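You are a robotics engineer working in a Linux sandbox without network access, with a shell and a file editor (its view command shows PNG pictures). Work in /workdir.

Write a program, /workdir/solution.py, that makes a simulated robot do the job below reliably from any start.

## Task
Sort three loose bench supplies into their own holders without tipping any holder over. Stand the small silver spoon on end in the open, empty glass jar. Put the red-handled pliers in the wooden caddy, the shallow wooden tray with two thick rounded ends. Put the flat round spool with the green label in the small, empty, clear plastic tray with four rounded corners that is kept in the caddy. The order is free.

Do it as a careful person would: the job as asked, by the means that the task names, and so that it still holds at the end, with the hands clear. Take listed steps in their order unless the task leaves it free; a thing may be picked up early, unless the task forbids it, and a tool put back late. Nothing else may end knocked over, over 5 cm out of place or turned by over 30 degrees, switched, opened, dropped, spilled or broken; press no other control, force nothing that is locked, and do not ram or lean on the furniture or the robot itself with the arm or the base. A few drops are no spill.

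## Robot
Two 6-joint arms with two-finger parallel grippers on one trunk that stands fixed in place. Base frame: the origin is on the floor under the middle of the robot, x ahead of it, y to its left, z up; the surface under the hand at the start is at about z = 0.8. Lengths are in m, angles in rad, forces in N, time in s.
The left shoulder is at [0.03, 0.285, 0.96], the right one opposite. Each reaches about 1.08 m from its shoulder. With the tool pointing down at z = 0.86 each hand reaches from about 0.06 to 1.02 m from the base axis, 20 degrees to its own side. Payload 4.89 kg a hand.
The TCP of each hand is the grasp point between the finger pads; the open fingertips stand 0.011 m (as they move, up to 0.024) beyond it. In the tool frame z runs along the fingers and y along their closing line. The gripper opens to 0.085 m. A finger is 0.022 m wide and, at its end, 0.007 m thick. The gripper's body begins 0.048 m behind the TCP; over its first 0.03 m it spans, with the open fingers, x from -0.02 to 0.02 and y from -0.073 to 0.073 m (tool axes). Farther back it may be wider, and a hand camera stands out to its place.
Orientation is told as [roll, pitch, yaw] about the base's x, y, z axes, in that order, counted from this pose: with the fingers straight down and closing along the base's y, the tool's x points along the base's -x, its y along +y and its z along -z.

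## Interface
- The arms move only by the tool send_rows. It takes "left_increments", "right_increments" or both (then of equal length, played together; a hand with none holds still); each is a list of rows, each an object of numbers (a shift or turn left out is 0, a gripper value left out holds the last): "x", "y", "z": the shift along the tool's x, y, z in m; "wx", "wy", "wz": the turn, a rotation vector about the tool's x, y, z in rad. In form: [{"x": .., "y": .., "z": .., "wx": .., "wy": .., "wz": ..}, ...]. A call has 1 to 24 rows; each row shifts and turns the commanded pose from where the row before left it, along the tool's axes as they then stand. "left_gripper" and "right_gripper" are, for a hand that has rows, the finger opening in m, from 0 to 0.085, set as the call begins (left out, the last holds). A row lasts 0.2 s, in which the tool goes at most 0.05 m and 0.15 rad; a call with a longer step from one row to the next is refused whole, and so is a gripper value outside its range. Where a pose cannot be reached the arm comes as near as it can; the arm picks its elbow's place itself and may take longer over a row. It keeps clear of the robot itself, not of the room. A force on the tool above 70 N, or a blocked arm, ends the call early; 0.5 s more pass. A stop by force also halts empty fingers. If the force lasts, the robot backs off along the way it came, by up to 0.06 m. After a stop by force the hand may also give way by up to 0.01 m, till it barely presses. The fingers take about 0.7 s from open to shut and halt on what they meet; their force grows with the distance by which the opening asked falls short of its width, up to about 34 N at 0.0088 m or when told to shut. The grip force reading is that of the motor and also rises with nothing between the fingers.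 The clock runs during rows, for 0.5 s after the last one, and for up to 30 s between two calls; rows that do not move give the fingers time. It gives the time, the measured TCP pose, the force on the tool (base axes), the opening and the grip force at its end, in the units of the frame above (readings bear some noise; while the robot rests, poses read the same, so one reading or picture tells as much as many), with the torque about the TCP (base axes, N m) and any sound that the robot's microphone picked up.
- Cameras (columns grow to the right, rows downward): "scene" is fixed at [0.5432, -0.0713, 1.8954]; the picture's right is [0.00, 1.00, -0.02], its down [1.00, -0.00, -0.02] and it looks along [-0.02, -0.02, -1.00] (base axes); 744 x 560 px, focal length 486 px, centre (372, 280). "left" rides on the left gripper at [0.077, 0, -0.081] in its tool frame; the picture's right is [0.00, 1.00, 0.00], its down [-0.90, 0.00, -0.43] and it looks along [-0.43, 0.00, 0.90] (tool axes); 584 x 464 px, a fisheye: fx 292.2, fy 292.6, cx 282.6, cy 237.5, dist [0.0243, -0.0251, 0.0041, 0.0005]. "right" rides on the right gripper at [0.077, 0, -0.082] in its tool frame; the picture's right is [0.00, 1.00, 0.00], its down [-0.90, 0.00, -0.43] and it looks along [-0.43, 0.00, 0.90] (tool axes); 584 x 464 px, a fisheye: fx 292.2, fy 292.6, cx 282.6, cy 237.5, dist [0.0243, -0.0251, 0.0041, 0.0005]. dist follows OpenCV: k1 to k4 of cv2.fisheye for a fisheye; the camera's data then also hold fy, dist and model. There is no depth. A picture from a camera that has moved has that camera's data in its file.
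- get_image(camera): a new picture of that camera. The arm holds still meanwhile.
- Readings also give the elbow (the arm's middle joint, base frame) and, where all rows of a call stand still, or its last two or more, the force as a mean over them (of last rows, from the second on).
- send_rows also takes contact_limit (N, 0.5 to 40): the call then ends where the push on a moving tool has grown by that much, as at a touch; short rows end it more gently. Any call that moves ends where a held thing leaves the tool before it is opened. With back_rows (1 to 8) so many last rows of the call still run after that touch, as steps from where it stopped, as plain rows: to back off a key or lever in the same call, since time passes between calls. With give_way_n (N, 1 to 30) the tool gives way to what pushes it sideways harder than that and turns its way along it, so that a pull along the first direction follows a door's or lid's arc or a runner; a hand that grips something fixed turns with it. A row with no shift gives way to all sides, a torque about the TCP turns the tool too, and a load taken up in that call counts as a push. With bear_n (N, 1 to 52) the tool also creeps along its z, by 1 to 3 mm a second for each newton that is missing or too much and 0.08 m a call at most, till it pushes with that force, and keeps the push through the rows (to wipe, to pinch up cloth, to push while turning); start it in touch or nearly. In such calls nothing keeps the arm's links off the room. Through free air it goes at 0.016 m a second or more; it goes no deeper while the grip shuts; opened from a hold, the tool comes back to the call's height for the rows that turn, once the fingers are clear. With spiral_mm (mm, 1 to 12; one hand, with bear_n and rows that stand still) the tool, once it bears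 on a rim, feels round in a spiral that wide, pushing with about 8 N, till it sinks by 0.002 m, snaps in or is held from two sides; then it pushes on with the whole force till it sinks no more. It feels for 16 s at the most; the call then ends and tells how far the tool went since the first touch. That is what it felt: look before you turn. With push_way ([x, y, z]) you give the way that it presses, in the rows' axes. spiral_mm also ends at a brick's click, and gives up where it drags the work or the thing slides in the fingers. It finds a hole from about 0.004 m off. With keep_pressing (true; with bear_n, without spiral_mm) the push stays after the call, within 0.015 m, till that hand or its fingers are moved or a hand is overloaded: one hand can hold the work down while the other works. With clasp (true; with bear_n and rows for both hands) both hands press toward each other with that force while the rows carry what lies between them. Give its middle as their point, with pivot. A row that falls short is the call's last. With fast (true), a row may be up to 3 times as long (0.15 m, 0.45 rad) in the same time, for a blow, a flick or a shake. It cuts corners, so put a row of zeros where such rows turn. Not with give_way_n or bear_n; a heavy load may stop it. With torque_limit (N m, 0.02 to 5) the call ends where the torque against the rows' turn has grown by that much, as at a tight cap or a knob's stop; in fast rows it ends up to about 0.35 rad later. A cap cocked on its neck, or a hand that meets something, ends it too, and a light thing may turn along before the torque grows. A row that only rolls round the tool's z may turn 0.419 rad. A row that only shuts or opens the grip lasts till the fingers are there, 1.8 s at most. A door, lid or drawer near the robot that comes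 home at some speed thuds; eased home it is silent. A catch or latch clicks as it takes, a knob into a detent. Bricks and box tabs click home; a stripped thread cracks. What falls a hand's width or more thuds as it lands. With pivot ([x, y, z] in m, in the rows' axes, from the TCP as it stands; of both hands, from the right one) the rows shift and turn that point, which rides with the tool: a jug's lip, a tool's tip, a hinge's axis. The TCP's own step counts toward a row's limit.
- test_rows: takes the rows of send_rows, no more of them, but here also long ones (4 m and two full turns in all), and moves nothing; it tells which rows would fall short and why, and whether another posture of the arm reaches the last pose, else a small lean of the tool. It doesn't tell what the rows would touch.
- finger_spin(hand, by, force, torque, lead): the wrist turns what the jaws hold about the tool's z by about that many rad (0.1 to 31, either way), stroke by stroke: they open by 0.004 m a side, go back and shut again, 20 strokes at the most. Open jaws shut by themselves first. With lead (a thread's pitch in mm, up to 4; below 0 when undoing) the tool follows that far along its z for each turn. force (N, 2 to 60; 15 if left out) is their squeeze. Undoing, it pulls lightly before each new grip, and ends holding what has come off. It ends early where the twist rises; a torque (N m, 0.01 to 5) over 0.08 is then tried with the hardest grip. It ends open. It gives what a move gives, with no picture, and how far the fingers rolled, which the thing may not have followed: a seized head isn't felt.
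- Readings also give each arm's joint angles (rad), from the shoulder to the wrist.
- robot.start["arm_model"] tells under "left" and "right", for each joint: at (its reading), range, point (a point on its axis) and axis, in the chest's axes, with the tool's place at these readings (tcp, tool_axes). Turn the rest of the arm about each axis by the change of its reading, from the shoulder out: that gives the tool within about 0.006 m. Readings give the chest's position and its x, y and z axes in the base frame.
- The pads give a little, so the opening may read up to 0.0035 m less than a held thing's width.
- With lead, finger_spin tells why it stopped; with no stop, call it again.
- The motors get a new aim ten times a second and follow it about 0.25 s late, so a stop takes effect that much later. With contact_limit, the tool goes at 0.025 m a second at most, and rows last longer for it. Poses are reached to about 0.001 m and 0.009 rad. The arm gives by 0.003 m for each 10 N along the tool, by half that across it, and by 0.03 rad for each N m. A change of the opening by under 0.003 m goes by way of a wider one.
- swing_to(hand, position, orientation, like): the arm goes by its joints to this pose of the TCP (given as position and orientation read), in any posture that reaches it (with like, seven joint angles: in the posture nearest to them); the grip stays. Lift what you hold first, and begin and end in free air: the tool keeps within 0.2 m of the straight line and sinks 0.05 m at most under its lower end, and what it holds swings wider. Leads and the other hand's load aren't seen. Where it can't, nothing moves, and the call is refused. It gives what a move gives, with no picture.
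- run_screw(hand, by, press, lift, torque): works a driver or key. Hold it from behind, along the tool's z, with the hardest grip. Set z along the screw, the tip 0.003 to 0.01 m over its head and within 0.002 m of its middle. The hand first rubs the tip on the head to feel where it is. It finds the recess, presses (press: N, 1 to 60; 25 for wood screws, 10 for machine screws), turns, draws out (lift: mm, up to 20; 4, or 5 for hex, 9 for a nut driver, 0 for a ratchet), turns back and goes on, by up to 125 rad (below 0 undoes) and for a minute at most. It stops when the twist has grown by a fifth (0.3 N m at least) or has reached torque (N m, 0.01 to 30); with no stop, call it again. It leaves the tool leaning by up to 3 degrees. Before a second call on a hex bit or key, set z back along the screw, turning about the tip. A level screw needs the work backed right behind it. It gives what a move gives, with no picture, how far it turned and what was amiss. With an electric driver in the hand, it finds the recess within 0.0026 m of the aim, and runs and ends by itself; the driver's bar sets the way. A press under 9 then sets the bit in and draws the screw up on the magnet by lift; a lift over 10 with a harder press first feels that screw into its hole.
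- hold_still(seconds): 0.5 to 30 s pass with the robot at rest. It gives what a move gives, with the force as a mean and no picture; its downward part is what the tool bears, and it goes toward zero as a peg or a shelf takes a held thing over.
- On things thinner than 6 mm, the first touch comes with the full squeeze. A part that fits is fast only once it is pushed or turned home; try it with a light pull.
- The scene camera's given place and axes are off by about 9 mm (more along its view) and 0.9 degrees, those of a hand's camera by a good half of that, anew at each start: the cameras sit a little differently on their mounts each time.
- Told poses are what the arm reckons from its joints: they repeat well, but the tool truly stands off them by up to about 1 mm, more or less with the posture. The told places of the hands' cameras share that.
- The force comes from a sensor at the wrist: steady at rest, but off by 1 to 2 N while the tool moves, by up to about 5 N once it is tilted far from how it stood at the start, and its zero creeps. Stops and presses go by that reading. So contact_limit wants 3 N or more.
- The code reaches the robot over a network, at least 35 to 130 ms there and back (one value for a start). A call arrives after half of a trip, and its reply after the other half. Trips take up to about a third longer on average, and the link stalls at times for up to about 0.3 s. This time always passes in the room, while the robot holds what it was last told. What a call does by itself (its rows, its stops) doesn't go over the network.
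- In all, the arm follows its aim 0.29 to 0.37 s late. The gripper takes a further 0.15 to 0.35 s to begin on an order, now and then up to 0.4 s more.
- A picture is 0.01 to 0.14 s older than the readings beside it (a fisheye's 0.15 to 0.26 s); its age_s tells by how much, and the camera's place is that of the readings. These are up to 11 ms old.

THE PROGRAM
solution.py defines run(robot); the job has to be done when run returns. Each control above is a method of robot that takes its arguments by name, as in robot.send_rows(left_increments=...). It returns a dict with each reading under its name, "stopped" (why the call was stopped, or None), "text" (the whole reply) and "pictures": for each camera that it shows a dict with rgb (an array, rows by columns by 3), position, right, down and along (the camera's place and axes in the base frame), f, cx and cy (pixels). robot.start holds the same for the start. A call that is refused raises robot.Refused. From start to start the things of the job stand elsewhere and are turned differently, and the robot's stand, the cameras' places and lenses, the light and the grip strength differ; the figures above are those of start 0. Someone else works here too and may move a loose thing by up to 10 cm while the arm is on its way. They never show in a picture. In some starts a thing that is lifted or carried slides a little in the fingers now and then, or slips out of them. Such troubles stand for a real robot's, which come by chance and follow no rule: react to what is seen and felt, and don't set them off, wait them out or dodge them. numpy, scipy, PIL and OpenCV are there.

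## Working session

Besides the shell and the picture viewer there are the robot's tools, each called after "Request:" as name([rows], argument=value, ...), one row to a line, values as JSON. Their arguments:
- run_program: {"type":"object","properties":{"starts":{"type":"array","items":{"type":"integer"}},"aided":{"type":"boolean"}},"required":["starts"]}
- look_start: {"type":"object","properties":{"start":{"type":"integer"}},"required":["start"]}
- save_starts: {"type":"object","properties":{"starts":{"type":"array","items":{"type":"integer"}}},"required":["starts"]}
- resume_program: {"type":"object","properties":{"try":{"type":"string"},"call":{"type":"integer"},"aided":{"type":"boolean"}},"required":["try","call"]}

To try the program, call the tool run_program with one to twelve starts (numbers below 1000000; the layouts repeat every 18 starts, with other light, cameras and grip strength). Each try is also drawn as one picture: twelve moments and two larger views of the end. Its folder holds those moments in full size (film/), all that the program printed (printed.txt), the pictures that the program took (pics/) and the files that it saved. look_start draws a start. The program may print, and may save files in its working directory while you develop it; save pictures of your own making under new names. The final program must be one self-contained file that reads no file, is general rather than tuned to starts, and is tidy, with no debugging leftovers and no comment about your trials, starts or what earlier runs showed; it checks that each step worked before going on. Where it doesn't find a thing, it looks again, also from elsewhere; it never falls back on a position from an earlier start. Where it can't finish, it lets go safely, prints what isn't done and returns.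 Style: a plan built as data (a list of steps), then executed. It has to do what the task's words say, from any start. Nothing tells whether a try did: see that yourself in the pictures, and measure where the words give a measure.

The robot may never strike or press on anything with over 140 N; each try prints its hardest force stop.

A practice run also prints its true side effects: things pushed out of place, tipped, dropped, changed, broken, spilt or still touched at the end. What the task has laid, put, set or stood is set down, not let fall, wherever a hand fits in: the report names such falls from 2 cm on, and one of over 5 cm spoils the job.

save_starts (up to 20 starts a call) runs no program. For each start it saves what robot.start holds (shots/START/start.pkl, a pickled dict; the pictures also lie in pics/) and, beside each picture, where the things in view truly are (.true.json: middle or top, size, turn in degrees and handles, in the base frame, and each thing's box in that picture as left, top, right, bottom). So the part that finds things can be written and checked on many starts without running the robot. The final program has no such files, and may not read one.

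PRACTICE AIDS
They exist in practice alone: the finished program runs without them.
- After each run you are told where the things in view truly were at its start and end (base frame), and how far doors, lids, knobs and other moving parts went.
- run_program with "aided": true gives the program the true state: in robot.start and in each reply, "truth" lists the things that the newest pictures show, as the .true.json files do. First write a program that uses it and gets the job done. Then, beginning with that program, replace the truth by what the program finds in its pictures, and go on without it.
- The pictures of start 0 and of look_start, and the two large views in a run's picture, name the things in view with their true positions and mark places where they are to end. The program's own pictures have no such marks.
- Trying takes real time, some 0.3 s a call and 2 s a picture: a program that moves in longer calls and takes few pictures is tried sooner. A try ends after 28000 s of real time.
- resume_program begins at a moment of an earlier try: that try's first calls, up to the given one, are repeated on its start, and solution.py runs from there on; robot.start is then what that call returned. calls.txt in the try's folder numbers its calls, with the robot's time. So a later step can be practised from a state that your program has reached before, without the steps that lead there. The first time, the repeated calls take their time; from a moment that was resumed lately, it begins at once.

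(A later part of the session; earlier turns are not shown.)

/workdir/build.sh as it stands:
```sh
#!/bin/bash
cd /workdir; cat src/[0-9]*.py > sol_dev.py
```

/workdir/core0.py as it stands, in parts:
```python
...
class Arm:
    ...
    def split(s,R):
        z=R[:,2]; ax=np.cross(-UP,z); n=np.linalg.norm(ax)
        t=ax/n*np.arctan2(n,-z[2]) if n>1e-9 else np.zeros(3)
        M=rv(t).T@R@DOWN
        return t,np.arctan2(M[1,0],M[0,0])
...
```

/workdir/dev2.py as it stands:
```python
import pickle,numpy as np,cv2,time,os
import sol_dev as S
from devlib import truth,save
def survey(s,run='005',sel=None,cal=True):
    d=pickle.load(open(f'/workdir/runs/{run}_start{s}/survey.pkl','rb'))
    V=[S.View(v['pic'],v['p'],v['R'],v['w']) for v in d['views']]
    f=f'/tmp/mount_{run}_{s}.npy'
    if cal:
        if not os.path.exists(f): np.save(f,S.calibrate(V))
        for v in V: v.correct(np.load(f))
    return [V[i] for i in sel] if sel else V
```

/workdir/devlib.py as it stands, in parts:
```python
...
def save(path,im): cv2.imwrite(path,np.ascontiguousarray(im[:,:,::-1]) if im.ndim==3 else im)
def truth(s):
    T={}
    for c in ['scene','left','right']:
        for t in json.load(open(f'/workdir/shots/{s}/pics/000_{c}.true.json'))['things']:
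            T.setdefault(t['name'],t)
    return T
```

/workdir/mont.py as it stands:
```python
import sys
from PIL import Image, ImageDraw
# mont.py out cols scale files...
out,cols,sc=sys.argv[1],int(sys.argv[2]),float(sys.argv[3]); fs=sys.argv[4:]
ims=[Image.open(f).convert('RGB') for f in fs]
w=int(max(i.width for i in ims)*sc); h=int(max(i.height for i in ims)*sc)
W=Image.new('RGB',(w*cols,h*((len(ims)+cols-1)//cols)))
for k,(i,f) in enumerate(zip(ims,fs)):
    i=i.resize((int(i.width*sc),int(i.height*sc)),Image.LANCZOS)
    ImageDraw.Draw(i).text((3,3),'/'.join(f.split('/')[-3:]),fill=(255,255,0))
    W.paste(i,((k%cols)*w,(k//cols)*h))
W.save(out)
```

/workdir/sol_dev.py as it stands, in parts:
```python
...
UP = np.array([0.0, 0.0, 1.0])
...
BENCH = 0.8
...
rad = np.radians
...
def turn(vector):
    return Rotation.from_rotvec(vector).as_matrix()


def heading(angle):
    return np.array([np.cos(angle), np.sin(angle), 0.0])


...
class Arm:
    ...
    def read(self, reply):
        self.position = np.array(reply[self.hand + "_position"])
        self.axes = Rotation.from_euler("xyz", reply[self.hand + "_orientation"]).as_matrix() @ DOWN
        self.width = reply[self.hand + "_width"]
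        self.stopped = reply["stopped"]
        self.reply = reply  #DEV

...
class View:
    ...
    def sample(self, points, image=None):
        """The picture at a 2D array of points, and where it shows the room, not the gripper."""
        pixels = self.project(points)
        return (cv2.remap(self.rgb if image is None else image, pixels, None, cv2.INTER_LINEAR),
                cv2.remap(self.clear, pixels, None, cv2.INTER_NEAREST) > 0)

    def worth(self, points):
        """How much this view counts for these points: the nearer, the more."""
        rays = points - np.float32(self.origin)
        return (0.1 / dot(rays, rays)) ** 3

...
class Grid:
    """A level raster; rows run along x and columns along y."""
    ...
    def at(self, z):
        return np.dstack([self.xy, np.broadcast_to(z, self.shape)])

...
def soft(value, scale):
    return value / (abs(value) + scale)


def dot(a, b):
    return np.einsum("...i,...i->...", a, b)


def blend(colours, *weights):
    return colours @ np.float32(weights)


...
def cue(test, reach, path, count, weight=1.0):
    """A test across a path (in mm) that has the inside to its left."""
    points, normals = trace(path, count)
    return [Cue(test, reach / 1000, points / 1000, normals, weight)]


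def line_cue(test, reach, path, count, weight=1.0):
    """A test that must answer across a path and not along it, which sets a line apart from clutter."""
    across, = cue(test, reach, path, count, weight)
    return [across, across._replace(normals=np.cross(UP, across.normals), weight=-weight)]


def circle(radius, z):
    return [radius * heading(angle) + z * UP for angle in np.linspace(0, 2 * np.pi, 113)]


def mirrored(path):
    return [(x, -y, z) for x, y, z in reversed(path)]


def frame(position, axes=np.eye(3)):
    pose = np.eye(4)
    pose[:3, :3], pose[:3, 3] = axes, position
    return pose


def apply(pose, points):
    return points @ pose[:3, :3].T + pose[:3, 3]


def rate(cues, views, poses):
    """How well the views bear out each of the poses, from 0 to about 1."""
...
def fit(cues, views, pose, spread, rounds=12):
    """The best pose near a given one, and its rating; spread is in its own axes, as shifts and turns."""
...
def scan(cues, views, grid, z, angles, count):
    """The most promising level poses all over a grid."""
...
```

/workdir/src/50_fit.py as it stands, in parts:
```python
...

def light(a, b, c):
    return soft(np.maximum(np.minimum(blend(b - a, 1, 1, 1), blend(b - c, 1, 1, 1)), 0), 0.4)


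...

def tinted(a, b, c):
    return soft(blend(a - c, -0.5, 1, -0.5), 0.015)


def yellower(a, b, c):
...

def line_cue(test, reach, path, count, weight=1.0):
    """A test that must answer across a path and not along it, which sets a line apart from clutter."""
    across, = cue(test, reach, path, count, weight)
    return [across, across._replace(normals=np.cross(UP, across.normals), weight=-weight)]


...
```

View /tmp/m.png

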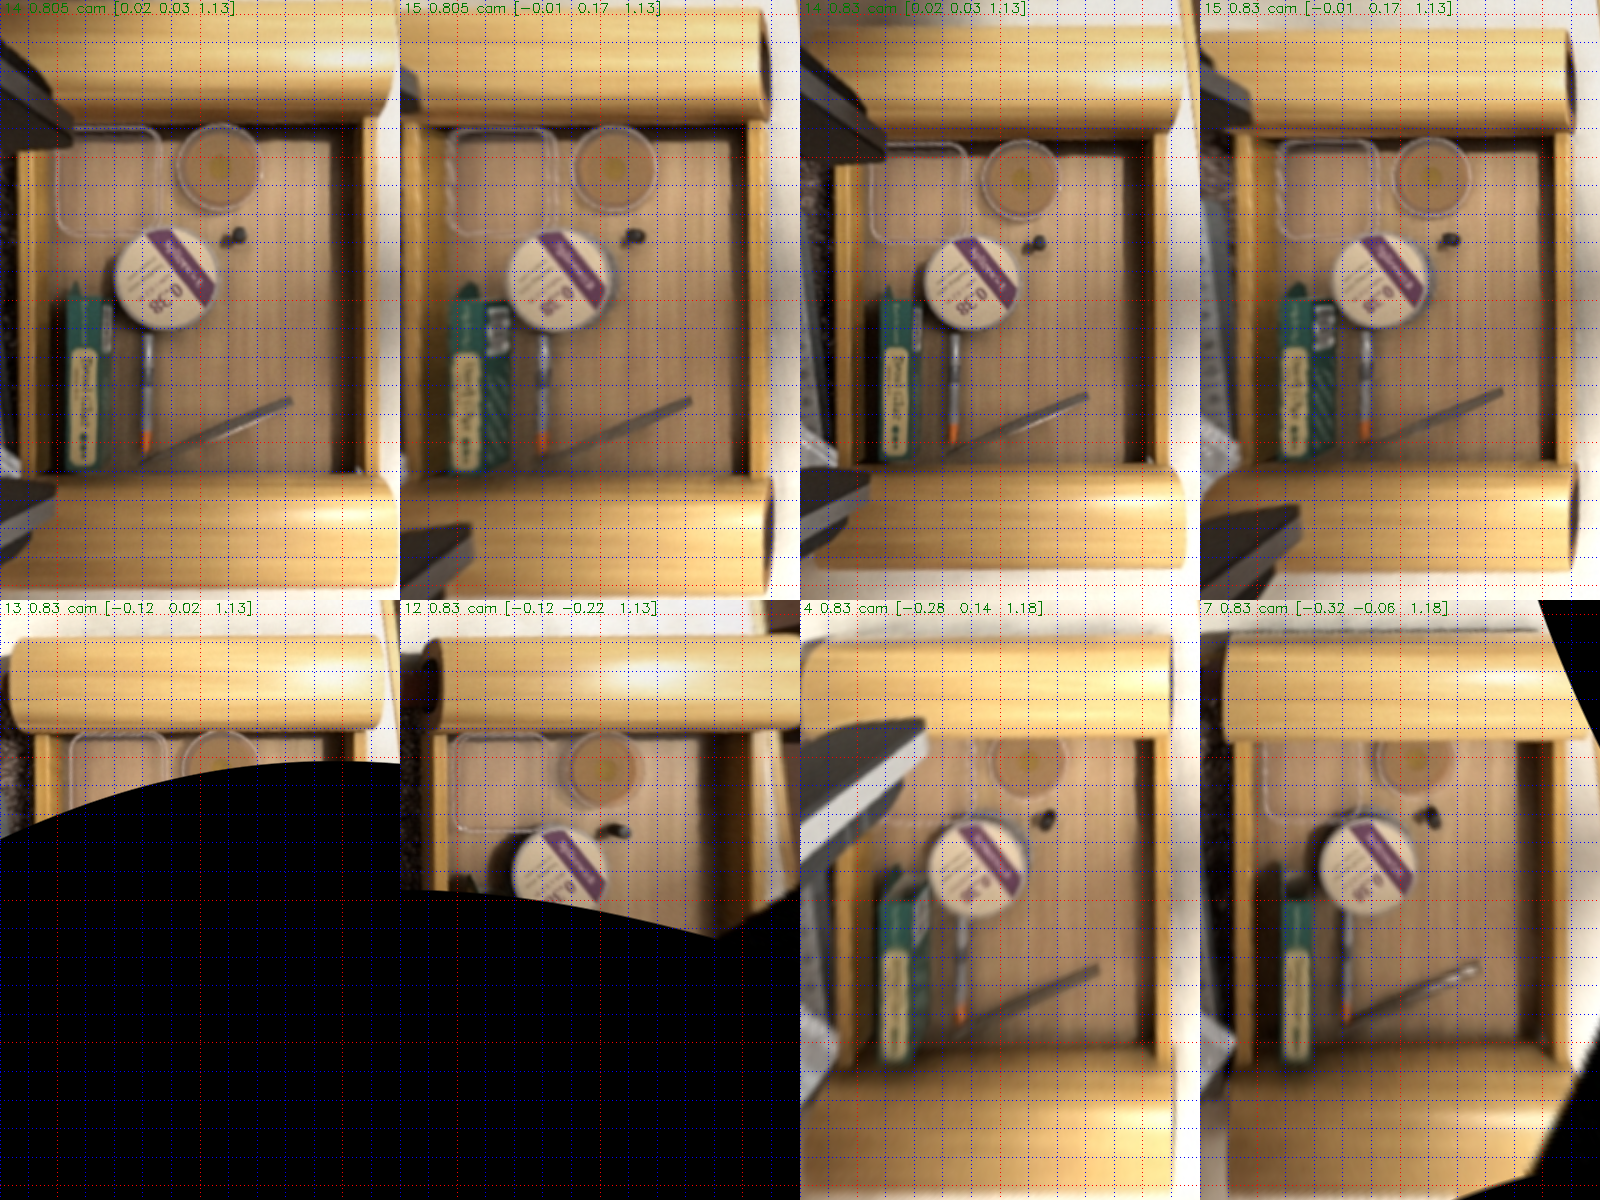

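```bash
cd /workdir && cat > src/60_things.py <<'E'

# ---------------------------------------------------------------- the things (lengths in mm)
# A thing's frame lies in the surface that it rests on; x runs toward the bowl or the jaws.

Thing = collections.namedtuple("Thing", "name rough fine cell turns least rest")


def rounded_box(x, y, radius, z):
    corners = [np.array([sx * (x - radius), sy * (y - radius), 0]) for sx, sy in ((1, 1), (-1, 1), (-1, -1), (1, -1))]
    path = [corner + p for k, corner in enumerate(corners) for p in circle(radius, z)[28 * k:28 * k + 29]]
    return path + path[:1]


def both(path):
    return path, mirrored(path)


BOWL = [(47.5 + 23.5 * np.cos(a), 14.2 * np.sin(a) * (1 - 0.08 * np.cos(a)), 8) for a in np.linspace(-2.8, 2.8, 40)]
STEM = [(-66, 0, 4), (-20, 0, 8), (18, 0, 10)]
GRIP = [(-82, 14.5, 9), (-45, 14.5, 9), (-20, 12.5, 9), (0, 9.5, 9), (10, 7, 9), (17, 7.5, 9), (18, 19, 9),
        (10, 22.5, 9), (-15, 24.7, 9), (-45, 26.5, 9), (-82, 25.5, 9), (-82, 14.5, 9)]
JAWS = [(30, -13, 8), (35, -12, 8), (70, -12, 8), (87, -6, 8), (87, 6, 8), (70, 12, 8), (35, 12, 8), (30, 13, 8)]
DOTS, = cue(light, 3.2, circle(28.3, 12), 28)

SPOOL = Thing("spool",
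              rough=cue(greener, 6, circle(31, 12), 24) + cue(greener, 5, circle(9, 12)[::-1], 8, 0.4),
              fine=[DOTS._replace(normals=np.cross(UP, DOTS.normals)), DOTS._replace(reach=0.0028)]
              + cue(greener, 2, circle(32, 12), 28, 0.7),
              cell=0.002, turns=[0], least=0.3, rest=0.0)
PLIERS = Thing("pliers",
               rough=[c for side in both(GRIP) for c in cue(redder, 4, side, 24)] + line_cue(edge, 3, JAWS, 14),
               fine=[c for side in both(GRIP) for c in cue(redder, 2, side, 40)] + line_cue(edge, 2, JAWS, 30),
               cell=0.002, turns=rad(np.arange(0, 360, 5)), least=0.3, rest=0.0)
SPOON = Thing("spoon",
              rough=line_cue(edge, 2, BOWL, 24) + line_cue(stripe, 6, STEM, 20),
              fine=line_cue(edge, 1.3, BOWL, 40) + line_cue(stripe, 5.5, STEM, 30),
              cell=0.0015, turns=rad(np.arange(0, 360, 4)), least=0.2, rest=0.0)
JAR = Thing("jar",
            rough=line_cue(faint_stripe, 3, circle(23.7, 62), 24) + cue(tinted, 3, circle(29.5, 6), 24, 0.5)
            + cue(tinted, 3, circle(29.5, 48), 24, 0.5),
            fine=line_cue(faint_stripe, 2.5, circle(23.7, 62), 48) + cue(tinted, 2, circle(29.5, 6), 36, 0.5)
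            + cue(tinted, 2, circle(29.5, 48), 36, 0.5),
            cell=0.0015, turns=[0], least=0.15, rest=0.0)
TRAY = Thing("tray",
             rough=line_cue(light, 3, rounded_box(35.3, 34.3, 11, 13), 48),
             fine=line_cue(light, 2, rounded_box(35.3, 34.3, 11, 13), 80),
             cell=0.001, turns=rad(np.arange(0, 180, 4)), least=0.1, rest=0.005)
CADDY_CUES = [c for s in (1, -1) for c in
              cue(yellower, 5, [(185 * s, -110 * s, 30), (185 * s, 110 * s, 30)], 14)
              + cue(yellower, 4, [(115 * s, 115 * s, 35), (-115 * s, 115 * s, 35)], 14)
              + line_cue(edge, 3, [(121 * s, -95 * s, 30), (121 * s, 95 * s, 30)], 14, 0.6)
              + line_cue(edge, 2.5, [(115 * s, 105 * s, 35), (-115 * s, 105 * s, 35)], 14)]
CADDY = Thing("caddy", rough=CADDY_CUES, fine=CADDY_CUES,
              cell=0.003, turns=rad(np.arange(0, 180, 2)), least=0.2, rest=0.0)


def nearest(views, position, count):
    """The views that show a place best."""
    around = position + np.array([circle(0.035, 0.01)[::14]])
    shares = [(view.sample(around)[1] * view.worth(around)).mean() for view in views]
    return [views[k] for k in np.argsort(shares)[::-1][:count] if shares[k] > 0]


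def candidates(thing, views, low, high):
    """Poses in a region that a thing may have, with their ratings, the best first."""
    found = []
    for pose in scan(thing.rough, views, Grid(low, high, thing.cell), BENCH + thing.rest, thing.turns, 4):
        near = nearest(views, pose[:3, 3], 4)
        found.append(fit(thing.fine, near, pose, [0.002, 0.002, 0, 0, 0, 0.1 if thing is SPOOL else 0.04]))
    return sorted(found, key=lambda pair: -pair[1])
E
./build.sh; cat > det.py <<'E'
import sys; sys.path.insert(0,'/workdir')
from dev2 import *
from sol_dev import *
N=dict(spool='stretch cord spool',pliers='pliers',spoon='bead spoon',jar='empty bead jar',tray='clear spool tray',caddy='wooden caddy')
def err(th,p,T):
    t=T[N[th.name]]; y=rad(t['yaw']); c=np.array(t['centre'])
    if th is PLIERS: c=c+0.0075*heading(y+np.pi/2)
    d=(p[:2,3]-c[:2])*1e3; a=np.degrees(np.arctan2(p[1,0],p[0,0])-y)
    per={'spool':1e-9,'jar':1e-9,'tray':90,'caddy':180}.get(th.name,360)
    return '(%.1f %.1f %.0f°)'%(*d,(a+per/2)%per-per/2)
if __name__=='__main__':
  want=sys.argv[1].split(',')
  for s in map(int,sys.argv[2:] or (0,5,8,10,11,13,15,17)):
    V=survey(s); T=truth(s)
    for th in (SPOOL,PLIERS,SPOON,JAR,CADDY,TRAY):
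        if th.name not in want: continue
        t=time.time()
        lo,hi=([0.13,-0.42],[1.17,0.15]) if th not in (CADDY,TRAY) else ([0.15,-0.2],[0.85,0.5])
        if th is TRAY: c=np.array(T['wooden caddy']['centre'][:2]); lo,hi=c-0.15,c+0.15
        C=candidates(th,V,lo,hi)
        print(s,th.name,scan.last[1],' '.join('%.2f %s'%(sc,err(th,p,T)) for p,sc in C[:2]),'%.1fs'%(time.time()-t))
E
python det.py spool,pliers,spoon,jar,caddy,tray
```

```text
0 spool [0.88, 0.44, 0.42, 0.39] 0.37 (-0.9 0.4 -0°) 0.04 (471.5 -45.3 -0°) 1.0s
0 pliers [1.45, 0.96, 0.77, 0.75] 0.45 (-0.3 -0.0 0°) 0.23 (67.5 -8.1 175°) 1.8s
0 spoon [0.87, 0.82, 0.76, 0.74] 0.61 (-0.6 0.3 -0°) 0.39 (501.4 368.4 111°) 3.8s
0 jar [0.74, 0.6, 0.42, 0.4] 0.36 (-0.8 0.5 -0°) 0.31 (-193.4 61.3 -0°) 2.9s
0 caddy [2.88, 1.68, 1.5, 1.44] 0.45 (-2.6 0.5 1°) 0.21 (-56.7 5.8 6°) 1.8s
0 tray [0.12, 0.09, 0.08, 0.07] 0.10 (-1.9 1.0 -0°) 0.04 (-47.2 140.7 -1°) 0.9s
5 spool [0.87, 0.42, 0.38, 0.37] 0.34 (-0.8 -1.0 -0°) 0.04 (458.0 -43.5 -0°) 0.9s
5 pliers [1.44, 1.0, 0.69, 0.66] 0.47 (-0.9 -1.8 0°) 0.24 (66.2 -15.9 -180°) 1.8s
5 spoon [0.74, 0.74, 0.69, 0.69] 0.49 (-0.8 -1.0 1°) 0.43 (458.8 -100.3 151°) 3.8s
5 jar [0.61, 0.52, 0.37, 0.35] 0.30 (-126.5 70.1 -0°) 0.25 (-0.7 -1.0 0°) 2.8s
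5 caddy [2.77, 1.66, 1.63, 1.31] 0.44 (0.1 2.3 1°) 0.26 (3.4 35.9 0°) 1.8s
5 tray [0.19, 0.09, 0.09, 0.08] 0.09 (-2.8 -1.0 0°) 0.04 (57.4 106.3 5°) 0.9s
8 spool [0.84, 0.48, 0.47, 0.43] 0.31 (-0.5 0.1 -0°) 0.05 (298.5 87.2 0°) 0.9s
8 pliers [1.54, 0.97, 0.76, 0.74] 0.49 (0.4 -0.5 -0°) 0.24 (2.5 32.3 7°) 1.8s
8 spoon [0.83, 0.72, 0.7, 0.69] 0.39 (435.5 -175.1 -179°) 0.37 (438.4 -120.0 2°) 3.7s
8 jar [0.73, 0.62, 0.49, 0.48] 0.39 (-0.5 0.3 0°) 0.34 (-187.0 12.2 -0°) 2.7s
8 caddy [2.67, 1.52, 1.47, 1.45] 0.40 (-0.5 -2.6 1°) 0.21 (-286.3 -82.4 7°) 1.8s
8 tray [0.12, 0.08, 0.08, 0.07] 0.08 (-3.2 0.3 0°) 0.06 (-17.1 85.1 39°) 0.9s
10 spool [0.87, 0.43, 0.41, 0.41] 0.43 (-1.2 -1.1 -0°) 0.04 (85.7 93.0 0°) 0.9s
10 pliers [1.35, 1.0, 0.79, 0.75] 0.46 (-2.9 0.3 1°) 0.27 (-69.0 11.2 173°) 1.7s
10 spoon [0.85, 0.84, 0.84, 0.79] 0.48 (-1.2 -0.2 -1°) 0.18 (435.0 -275.8 -115°) 3.6s
10 jar [0.67, 0.59, 0.43, 0.4] 0.31 (-1.7 -0.7 -0°) 0.31 (-120.1 5.0 0°) 2.6s
10 caddy [2.71, 1.51, 1.48, 1.47] 0.42 (-1.0 2.3 1°) 0.26 (-53.9 4.8 6°) 1.8s
10 tray [0.37, 0.15, 0.13, 0.11] 0.20 (-1.7 -0.4 -0°) 0.06 (-69.5 7.6 -0°) 0.9s
11 spool [0.85, 0.37, 0.32, 0.32] 0.41 (-1.4 -0.3 -0°) 0.05 (347.1 -18.0 0°) 0.9s
11 pliers [1.43, 0.89, 0.6, 0.6] 0.46 (-2.7 -3.4 0°) 0.19 (33.0 -8.4 5°) 1.7s
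11 spoon [0.89, 0.82, 0.81, 0.78] 0.55 (-1.0 -0.1 1°) 0.44 (284.5 102.2 -128°) 3.5s
11 jar [0.79, 0.58, 0.5, 0.41] 0.38 (-1.5 -0.0 -0°) 0.30 (-223.2 82.9 -0°) 2.7s
11 caddy [2.82, 1.66, 1.44, 1.42] 0.45 (-3.3 -1.0 0°) 0.22 (-57.0 5.1 6°) 1.7s
11 tray [0.14, 0.09, 0.08, 0.08] 0.16 (-3.6 -0.0 1°) 0.05 (-27.2 100.3 39°) 0.9s
13 spool [0.89, 0.41, 0.4, 0.38] 0.48 (0.9 0.8 0°) 0.05 (324.4 130.1 0°) 1.0s
13 pliers [1.41, 0.95, 0.7, 0.67] 0.46 (2.6 2.0 1°) 0.23 (-74.3 -9.0 -175°) 1.9s
13 spoon [0.82, 0.81, 0.75, 0.74] 0.52 (1.1 1.5 0°) 0.37 (479.2 -196.0 94°) 4.2s
13 jar [0.84, 0.62, 0.51, 0.45] 0.49 (1.0 1.4 0°) 0.32 (-109.8 22.4 -0°) 3.2s
13 caddy [2.8, 1.54, 1.43, 1.35] 0.43 (-3.0 2.4 1°) 0.21 (-285.8 -21.2 7°) 1.9s
13 tray [0.22, 0.11, 0.08, 0.08] 0.16 (-1.6 0.5 0°) 0.08 (-6.7 69.9 -0°) 1.0s
15 spool [0.83, 0.38, 0.35, 0.33] 0.32 (0.7 0.6 0°) 0.04 (293.5 -127.7 0°) 1.0s
15 pliers [1.38, 0.89, 0.71, 0.62] 0.43 (1.0 -1.7 -1°) 0.20 (31.9 15.7 4°) 1.8s
15 spoon [0.89, 0.75, 0.72, 0.71] 0.56 (0.7 0.5 -1°) 0.42 (186.5 243.1 -101°) 3.8s
15 jar [0.86, 0.58, 0.41, 0.38] 0.45 (0.4 0.1 -0°) 0.28 (-243.3 -63.0 -0°) 2.8s
15 caddy [2.57, 1.47, 1.41, 1.36] 0.39 (1.1 -2.0 1°) 0.18 (-63.8 5.4 3°) 2.0s
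15 tray [0.13, 0.08, 0.08, 0.07] 0.12 (-0.5 -0.1 0°) 0.04 (66.8 -17.0 2°) 1.0s
17 spool [0.86, 0.44, 0.42, 0.39] 0.32 (-1.0 0.4 -0°) 0.04 (367.1 19.2 -0°) 1.0s
17 pliers [1.55, 0.97, 0.74, 0.68] 0.48 (-0.1 1.0 -0°) 0.22 (75.3 12.5 -180°) 1.8s
17 spoon [0.87, 0.86, 0.85, 0.78] 0.41 (536.7 -120.1 107°) 0.16 (449.3 -208.9 -160°) 3.5s
17 jar [0.63, 0.5, 0.41, 0.36] 0.33 (-128.2 -24.1 0°) 0.26 (-1.5 0.0 0°) 2.7s
17 caddy [2.75, 1.49, 1.48, 1.47] 0.43 (-1.2 1.3 1°) 0.27 (2.0 31.1 0°) 1.8s
17 tray [0.32, 0.13, 0.12, 0.12] 0.15 (-1.5 1.3 0°) 0.06 (-68.6 8.9 1°) 0.9s
```

```bash
cd /workdir && cat > /tmp/o.py <<'E'
import sys; sys.path.insert(0,'/workdir')
from dev2 import *
from sol_dev import *
rows=[]
for s in (0,5,8,10,11,13,15,17):
    V=survey(s); t=truth(s)['bead spoon']; c=np.array(t['centre']); c[2]=0.8
    P=frame(c,turn(UP*rad(t['yaw']))); g=Grid([-0.035,-0.095],[0.035,0.095],0.0005)
    Q=g.at(0.008)[...,[1,0,2]]
    near=nearest(V,c,4)
    ims=[]
    for v in near:
        im,m=v.sample(apply(P,Q)); im[~m]//=2
        cv2.putText(im,'%d %.2f'%(s,fit(SPOON.fine,[v],P,[.001,.001,0,0,0,.01])[1]),(3,14),0,0.5,(255,0,0),1); ims.append(im[:140,:380])
    rows.append(np.hstack(ims))
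save('/tmp/m.png',np.vstack(rows))
E
python /tmp/o.py
```

```text
(no output)
```

View /tmp/m.png

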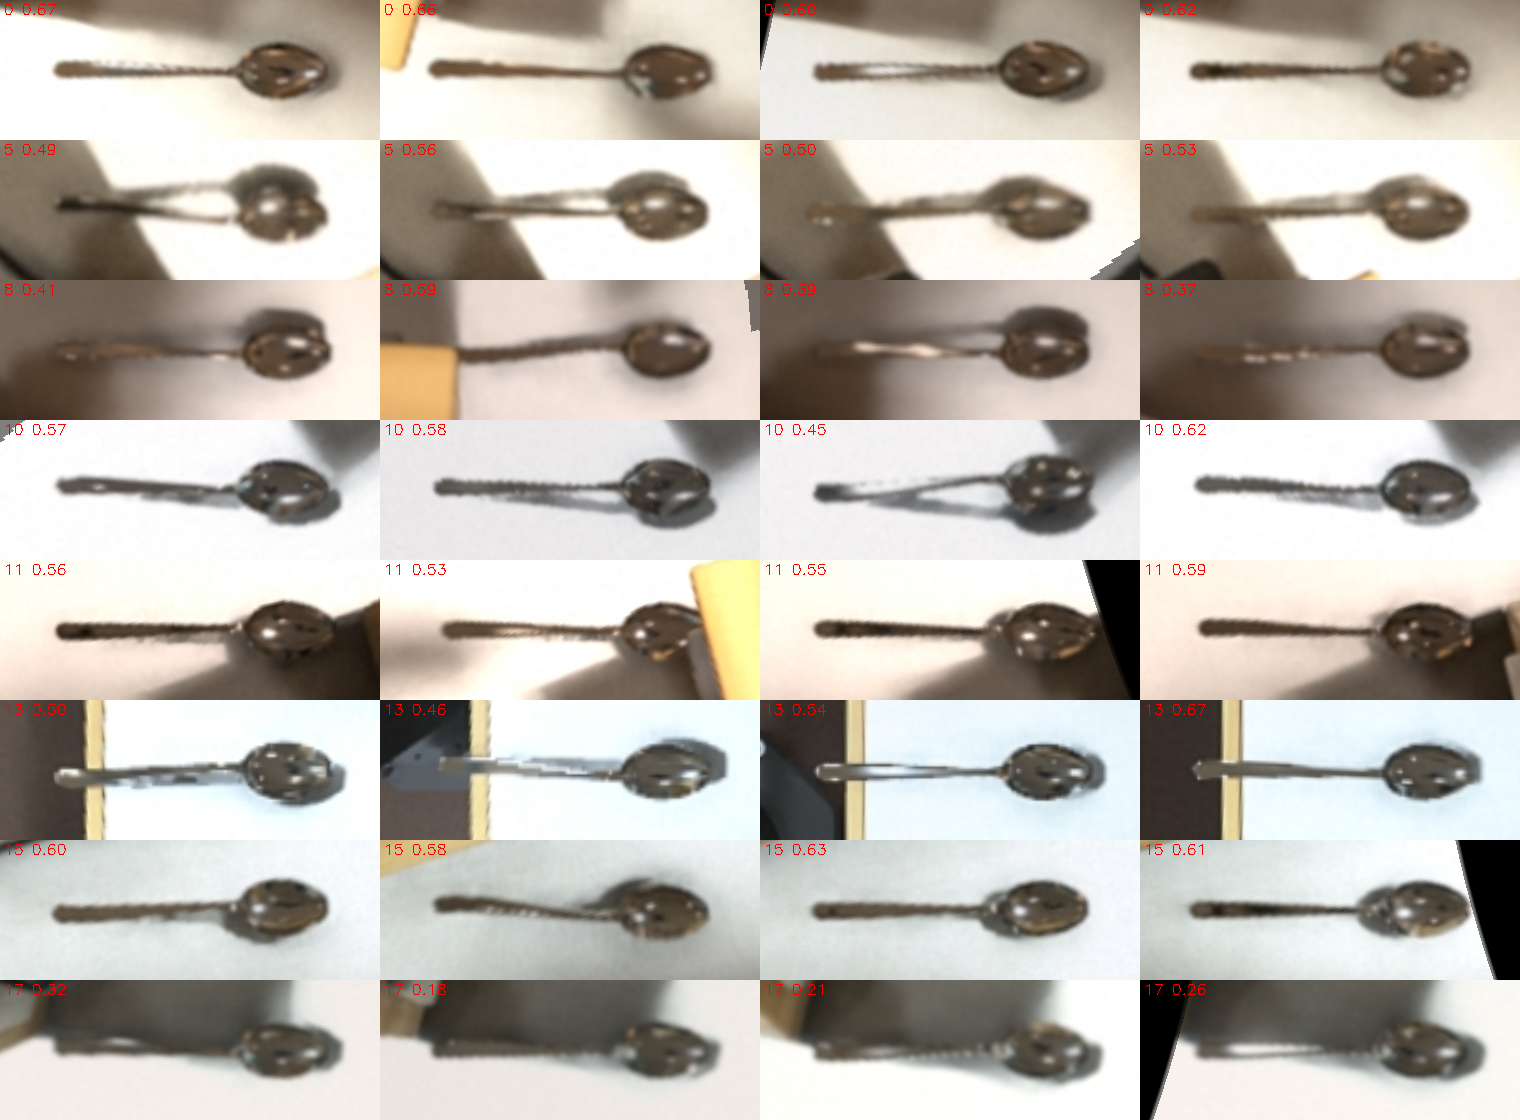

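```bash
cd /workdir && cat > /tmp/o.py <<'E'
import sys; sys.path.insert(0,'/workdir')
from dev2 import *
from sol_dev import *
np.set_printoptions(suppress=True,linewidth=150)
for s in (0,10,13,15,11):
    V=survey(s); t=truth(s)['bead spoon']; c=np.array(t['centre']); c[2]=0.8
    P=frame(c,turn(UP*rad(t['yaw'])))
    near=nearest(V,c,6); out=[]
    for x in (-62,-45,-30,-15,0,15):
        p,sc=fit(cue(stripe,4,[(x-7,0,8),(x+7,0,8)],10),near,P,[0,.001,.004,0,0,0]); out.append(8+(p[2,3]-.8)*1e3)
    for part in (BOWL[:8]+BOWL[-8:],BOWL[8:14]+BOWL[-14:-8],BOWL[14:26]):
        cs=cue(edge,1.2,part[:len(part)//2],10)+cue(edge,1.2,part[len(part)//2:],10)
        p,sc=fit(cs,near,P,[.001,.001,.004,0,0,0]); out.append(8+(p[2,3]-.8)*1e3)
    t=truth(s)['pliers']; c=np.array(t['centre'])+0.0075*heading(rad(t['yaw']+90)); c[2]=.8
    near=nearest(V,c,6)
    p,sc=fit(PLIERS.fine[:2],near,frame(c,turn(UP*rad(t['yaw']))),[.002,.002,.003,0,.03,.02])
    print(s,np.round(out,1),'pliers z',round(9+(p[2,3]-.8)*1e3,1),'pitch',p[2,0].round(3),np.round((p[:2,3]-c[:2])*1e3,1))
E
python /tmp/o.py
```

```text
0 [ 2.1  4.1  6.9  6.4 12.8 14.7 10.6 10.4 10.6] pliers z 10.1 pitch 0.018 [ 0.8 -0.2]
10 [ 2.2 -0.2 -0.   7.5 11.2 14.3 11.6 10.3 10.5] pliers z 9.9 pitch 0.02 [-3.2 -0.7]
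13 [ 3.3  2.2  5.7  7.9 11.5 11.7  9.1  8.7 10.4] pliers z 10.8 pitch 0.071 [-2.1  0.9]
15 [ 2.5  2.1  5.1  7.9 11.   9.1 10.7 10.5 10.7] pliers z 9.3 pitch 0.017 [ 0.8 -2.5]
11 [ 1.3  2.6  6.   8.  10.6 12.7 10.7 10.4 11.9] pliers z 9.3 pitch 0.025 [-2.9 -3.2]
```

```bash
cd /workdir && python - <<'E'
p='src/60_things.py'; s=open(p).read()
s=s.replace("(1 - 0.08 * np.cos(a)), 8) for","(1 - 0.08 * np.cos(a)), 10.5) for")
s=s.replace("STEM = [(-66, 0, 4), (-20, 0, 8), (18, 0, 10)]","STEM = [(-67, 0, 2), (-45, 0, 3), (0, 0, 11), (19, 0, 13)]")
open(p,'w').write(s)
E
./build.sh; cat > /tmp/o.py <<'E'
import sys; sys.path.insert(0,'/workdir')
from dev2 import *
from sol_dev import *
import pickle
out=[]
for run,s in [('005',s) for s in (0,5,8,10,11,13,15,17)]+[('004',s) for s in (1,2,3,4)]:
    V=survey(s,run); t=truth(s)['bead spoon']; c=np.array(t['centre']); c[2]=0.8
    P=frame(c,turn(UP*rad(t['yaw'])))
    L=[P]+scan(SPOON.rough,V,Grid([0.13,-0.42],[1.17,0.2],0.002),0.8,rad(np.arange(0,360,6)),25)
    for k,p in enumerate(L):
        near=nearest(V,p[:3,3],4)
        p,sc=fit(SPOON.fine,near,p,[.002,.002,0,0,0,.04],rounds=6)
        if k and np.linalg.norm(p[:3,3]-c)<0.01 and p[:3,0]@P[:3,0]>0.98: continue
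        out.append((run,s,k==0,p))
pickle.dump(out,open('/tmp/spoonc.pkl','wb'))
E
time python /tmp/o.py; cat > /tmp/o2.py <<'E'
import sys; sys.path.insert(0,'/workdir')
from dev2 import *
from sol_dev import *
import pickle
np.set_printoptions(suppress=True,linewidth=170,precision=2)
C=pickle.load(open('/tmp/spoonc.pkl','rb'))
def busy(a,b,c):
    d=a+c-2*b; return soft(dot(d,d),0.15**2)
def darker(a,b,c): return soft(blend(c-a,1,1,1),0.6)
def huestep(a,b,c):
    d=a-c; d=d-d.mean(-1,keepdims=True); return soft(dot(d,d),0.2**2)
def stripe2(a,b,c): return soft(np.sqrt(np.maximum(dot(b-a,b-c),0)),0.08)
def two(test,reach,path,n):
    a,b=line_cue(test,reach,path,n); return [a,b._replace(weight=1)]
AROUND=[(-80,0,0),(-76,-14,0),(10,-14,0),(28,-24,0),(60,-25,0),(82,-10,0),(82,10,0),(60,25,0),(28,24,0),(10,14,0),(-76,14,0),(-80,0,0)]
INB=[(47.5+14*np.cos(a),7*np.sin(a),8) for a in np.linspace(0,6.28,20)]
SIDES=[(-68,-4.2,2),(-45,-4,3),(0,-2.4,11),(19,-2,13)]
F=dict(bowl=line_cue(edge,1.3,BOWL,40),stem=line_cue(stripe,5.5,STEM,30),stem2=line_cue(stripe2,4,STEM,30),
 sides=line_cue(edge,1.2,SIDES,20)+line_cue(edge,1.2,mirrored(SIDES),20),
 bowlbusy=line_cue(busy,2,BOWL,40),sidebusy=line_cue(busy,2,SIDES,20)+line_cue(busy,2,mirrored(SIDES),20),
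 around=two(busy,2.5,AROUND,70),inb=two(busy,3,INB,20),dark=cue(darker,8,BOWL,30),darkstem=cue(darker,4,SIDES,20)+cue(darker,4,mirrored(SIDES),20),
 hue=cue(huestep,8,BOWL,30)+cue(huestep,4,SIDES,20)+cue(huestep,4,mirrored(SIDES),20))
X=[];Y=[];cur=None
for run,s,y,p in C:
    if cur!=(run,s): cur=(run,s); V=survey(s,run)
    near=nearest(V,p[:3,3],4)
    X.append([rate(c,near,p[None])[0] for c in F.values()]); Y.append(y)
X=np.array(X);Y=np.array(Y); print(list(F)); print(X[Y]); print('neg',np.percentile(X[~Y],[5,50,95],axis=0),sep='\n')
def loss(w): z=X@w[:-1]+w[-1]; return np.logaddexp(0,-z[Y]).sum()*3+np.logaddexp(0,z[~Y]).sum()+0.01*w[:-1]@w[:-1]
w=minimize(loss,np.zeros(X.shape[1]+1)).x; z=X@w[:-1]+w[-1]; print(w); print(z[Y]); print(np.sort(z[~Y])[::-1][:10])
pickle.dump((X,Y),open('/tmp/XY.pkl','wb'))
E
python /tmp/o2.py
```

```text
['bowl', 'stem', 'stem2', 'sides', 'bowlbusy', 'sidebusy', 'around', 'inb', 'dark', 'darkstem', 'hue']
[[0.49 0.75 0.76 0.51 0.47 0.49 0.04 0.52 0.74 0.73 0.34]
 [0.42 0.57 0.62 0.35 0.43 0.36 0.06 0.49 0.72 0.55 0.29]
 [0.44 0.42 0.44 0.27 0.4  0.39 0.05 0.52 0.73 0.25 0.23]
 [0.38 0.65 0.67 0.42 0.38 0.47 0.07 0.6  0.71 0.59 0.09]
 [0.33 0.77 0.74 0.58 0.31 0.44 0.05 0.59 0.27 0.79 0.36]
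 [0.44 0.62 0.65 0.37 0.4  0.45 0.05 0.52 0.76 0.43 0.15]
 [0.47 0.71 0.71 0.51 0.49 0.29 0.01 0.5  0.79 0.75 0.37]
 [0.35 0.3  0.27 0.16 0.27 0.18 0.14 0.49 0.66 0.35 0.07]
 [0.41 0.66 0.63 0.42 0.36 0.27 0.1  0.47 0.74 0.58 0.32]
 [0.4  0.73 0.76 0.45 0.42 0.43 0.07 0.57 0.63 0.72 0.3 ]
 [0.31 0.72 0.68 0.48 0.27 0.36 0.1  0.61 0.48 0.78 0.34]
 [0.33 0.57 0.66 0.41 0.27 0.46 0.06 0.54 0.56 0.58 0.29]]
neg
[[-0.02  0.    0.   -0.06 -0.03 -0.01  0.03  0.01 -0.33 -0.05  0.  ]
 [ 0.08  0.46  0.43  0.29  0.07  0.34  0.17  0.27  0.24  0.41  0.24]
 [ 0.2   0.7   0.7   0.43  0.29  0.57  0.35  0.55  0.75  0.69  0.49]]
[ 14.89  -0.57   0.7    1.57   6.05  -1.61  -9.15   9.96   0.59   3.3   -5.69 -10.06]
[5.95 3.78 3.37 5.04 3.22 4.64 5.93 1.56 2.8  4.62 2.62 1.95]
[-1.9  -2.37 -2.42 -2.42 -2.43 -2.44 -2.52 -2.64 -2.82 -3.25]
real	0m47.447s
user	0m47.654s
sys	0m0.645s
```

```bash
cd /workdir && python - <<'E'
p='src/50_fit.py'; s=open(p).read()
s=s.replace('''def tinted(a, b, c):
    return soft(blend(a - c, -0.5, 1, -0.5), 0.015)
''','''def tinted(a, b, c):
    tint = blend(a - c, -0.5, 1, -0.5) / 0.03
    return 1.4 * tint / (1 + tint * tint)
''')
s=s.replace('''def light(a, b, c):''','''def busy(a, b, c):
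    return soft(dot(a + c - 2 * b, a + c - 2 * b), 0.022)


def other_hue(a, b, c):
    return soft(dot(a - c, a - c) - blend(a - c, 1, 1, 1) ** 2 / 3, 0.04)


def light(a, b, c):''')
s=s.replace('''def line_cue(test, reach, path, count, weight=1.0):
    """A test that must answer across a path and not along it, which sets a line apart from clutter."""
    across, = cue(test, reach, path, count, weight)
    return [across, across._replace(normals=np.cross(UP, across.normals), weight=-weight)]
''','''def crossed(test, reach, path, count, weight=1.0, along=-1.0):
    """A test across a path and along it; a line answers only across, clutter both ways."""
    across, = cue(test, reach, path, count, weight)
    return [across, across._replace(normals=np.cross(UP, across.normals), weight=along * weight)]
''')
open(p,'w').write(s)
p='src/60_things.py'; s=open(p).read()
s=s.replace("line_cue","crossed")
s=s.replace("DOTS, = cue(light, 3.2, circle(28.3, 12), 28)\n","""HOLLOW = [(47.5 + 14 * np.cos(a), 7 * np.sin(a), 8) for a in np.linspace(0, 2 * np.pi, 20)]
HALO = [(-80, 0, 0), (-76, -14, 0), (10, -14, 0), (28, -24, 0), (60, -25, 0), (82, -10, 0), (82, 0, 0)]
NECK = [(-68, -4.2, 2), (-45, -4, 3), (0, -2.4, 11), (19, -2, 13)]
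""")
s=s.replace("""fine=[DOTS._replace(normals=np.cross(UP, DOTS.normals)), DOTS._replace(reach=0.0028)]
              + cue(greener""","""fine=crossed(light, 3, circle(28.3, 12), 28, along=1) + cue(greener""")
s=s.replace("""rough=crossed(edge, 2, BOWL, 24) + crossed(stripe, 6, STEM, 20),
              fine=crossed(edge, 1.3, BOWL, 40) + crossed(stripe, 5.5, STEM, 30),
              cell=0.0015, turns=rad(np.arange(0, 360, 4))""","""rough=crossed(edge, 2, BOWL, 24, 2) + crossed(stripe, 6, STEM, 16, 0.7)
              + crossed(busy, 3, HOLLOW, 8, 0.5, 1) + crossed(busy, 3, HALO + mirrored(HALO), 24, -0.6, 1),
              fine=crossed(edge, 1.3, BOWL, 40, 2) + crossed(stripe, 5.5, STEM, 24, 0.4)
              + [c for side in both(NECK) for c in crossed(edge, 1.2, side, 16, 0.3)] + cue(other_hue, 8, BOWL, 16, -0.4)
              + crossed(busy, 3, HOLLOW, 16, 0.5, 1) + crossed(busy, 2.5, HALO + mirrored(HALO), 40, -0.6, 1),
              cell=0.0018, turns=rad(np.arange(0, 360, 5))""")
open(p,'w').write(s)
E
./build.sh; python det.py spoon,jar;  python mont.py /tmp/m.png 3 0.8 shots/{2,5,8,13,16,17}/pics/000_scene.png
```

```text
0 spoon [1.56, 1.03, 1.0, 0.99] 0.47 (-0.5 0.2 -1°) 0.30 (90.4 -24.3 -179°) 6.8s
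0 jar [0.72, 0.43, 0.4, 0.36] 0.36 (-1.1 0.4 -0°) 0.18 (134.4 -115.8 0°) 3.0s
5 spoon [1.27, 1.1, 1.05, 1.03] 0.38 (-0.4 -1.1 1°) 0.25 (-50.3 77.6 -170°) 5.9s
5 jar [0.48, 0.36, 0.33, 0.33] 0.24 (-0.7 -1.0 0°) 0.21 (-126.5 70.0 -0°) 3.1s
8 spoon [1.27, 1.03, 1.02, 1.01] 0.38 (0.2 -0.8 1°) 0.26 (14.9 93.9 168°) 7.0s
8 jar [0.73, 0.48, 0.46, 0.38] 0.40 (-0.5 0.3 0°) 0.23 (-188.6 13.2 -0°) 3.8s
10 spoon [1.23, 1.11, 1.05, 1.04] 0.43 (-1.4 -0.1 0°) 0.26 (321.9 94.7 42°) 6.6s
10 jar [0.65, 0.4, 0.38, 0.34] 0.31 (-1.7 -0.6 -0°) 0.21 (-117.5 8.1 0°) 3.5s
11 spoon [1.34, 0.99, 0.98, 0.98] 0.45 (-1.3 -0.3 1°) 0.24 (404.1 -80.2 -105°) 6.6s
11 jar [0.76, 0.49, 0.41, 0.34] 0.37 (-1.5 -0.0 0°) 0.21 (-223.6 82.7 0°) 3.2s
13 spoon [1.45, 1.24, 1.15, 1.11] 0.43 (1.2 0.3 0°) 0.33 (94.6 -0.2 -180°) 5.3s
13 jar [0.83, 0.5, 0.46, 0.41] 0.49 (1.0 1.3 0°) 0.22 (195.7 -175.3 -0°) 3.8s
15 spoon [1.46, 1.05, 1.0, 0.99] 0.47 (1.3 0.2 -0°) 0.28 (-92.0 -12.3 171°) 7.0s
15 jar [0.86, 0.37, 0.36, 0.34] 0.45 (0.3 -0.0 -0°) 0.17 (37.3 -171.6 0°) 3.5s
17 spoon [1.12, 1.08, 1.08, 1.07] 0.31 (6.2 -0.4 1°) 0.25 (98.5 -25.7 175°) 5.8s
17 jar [0.48, 0.4, 0.38, 0.37] 0.26 (-1.5 0.1 0°) 0.24 (-127.6 -26.9 0°) 3.6s
```

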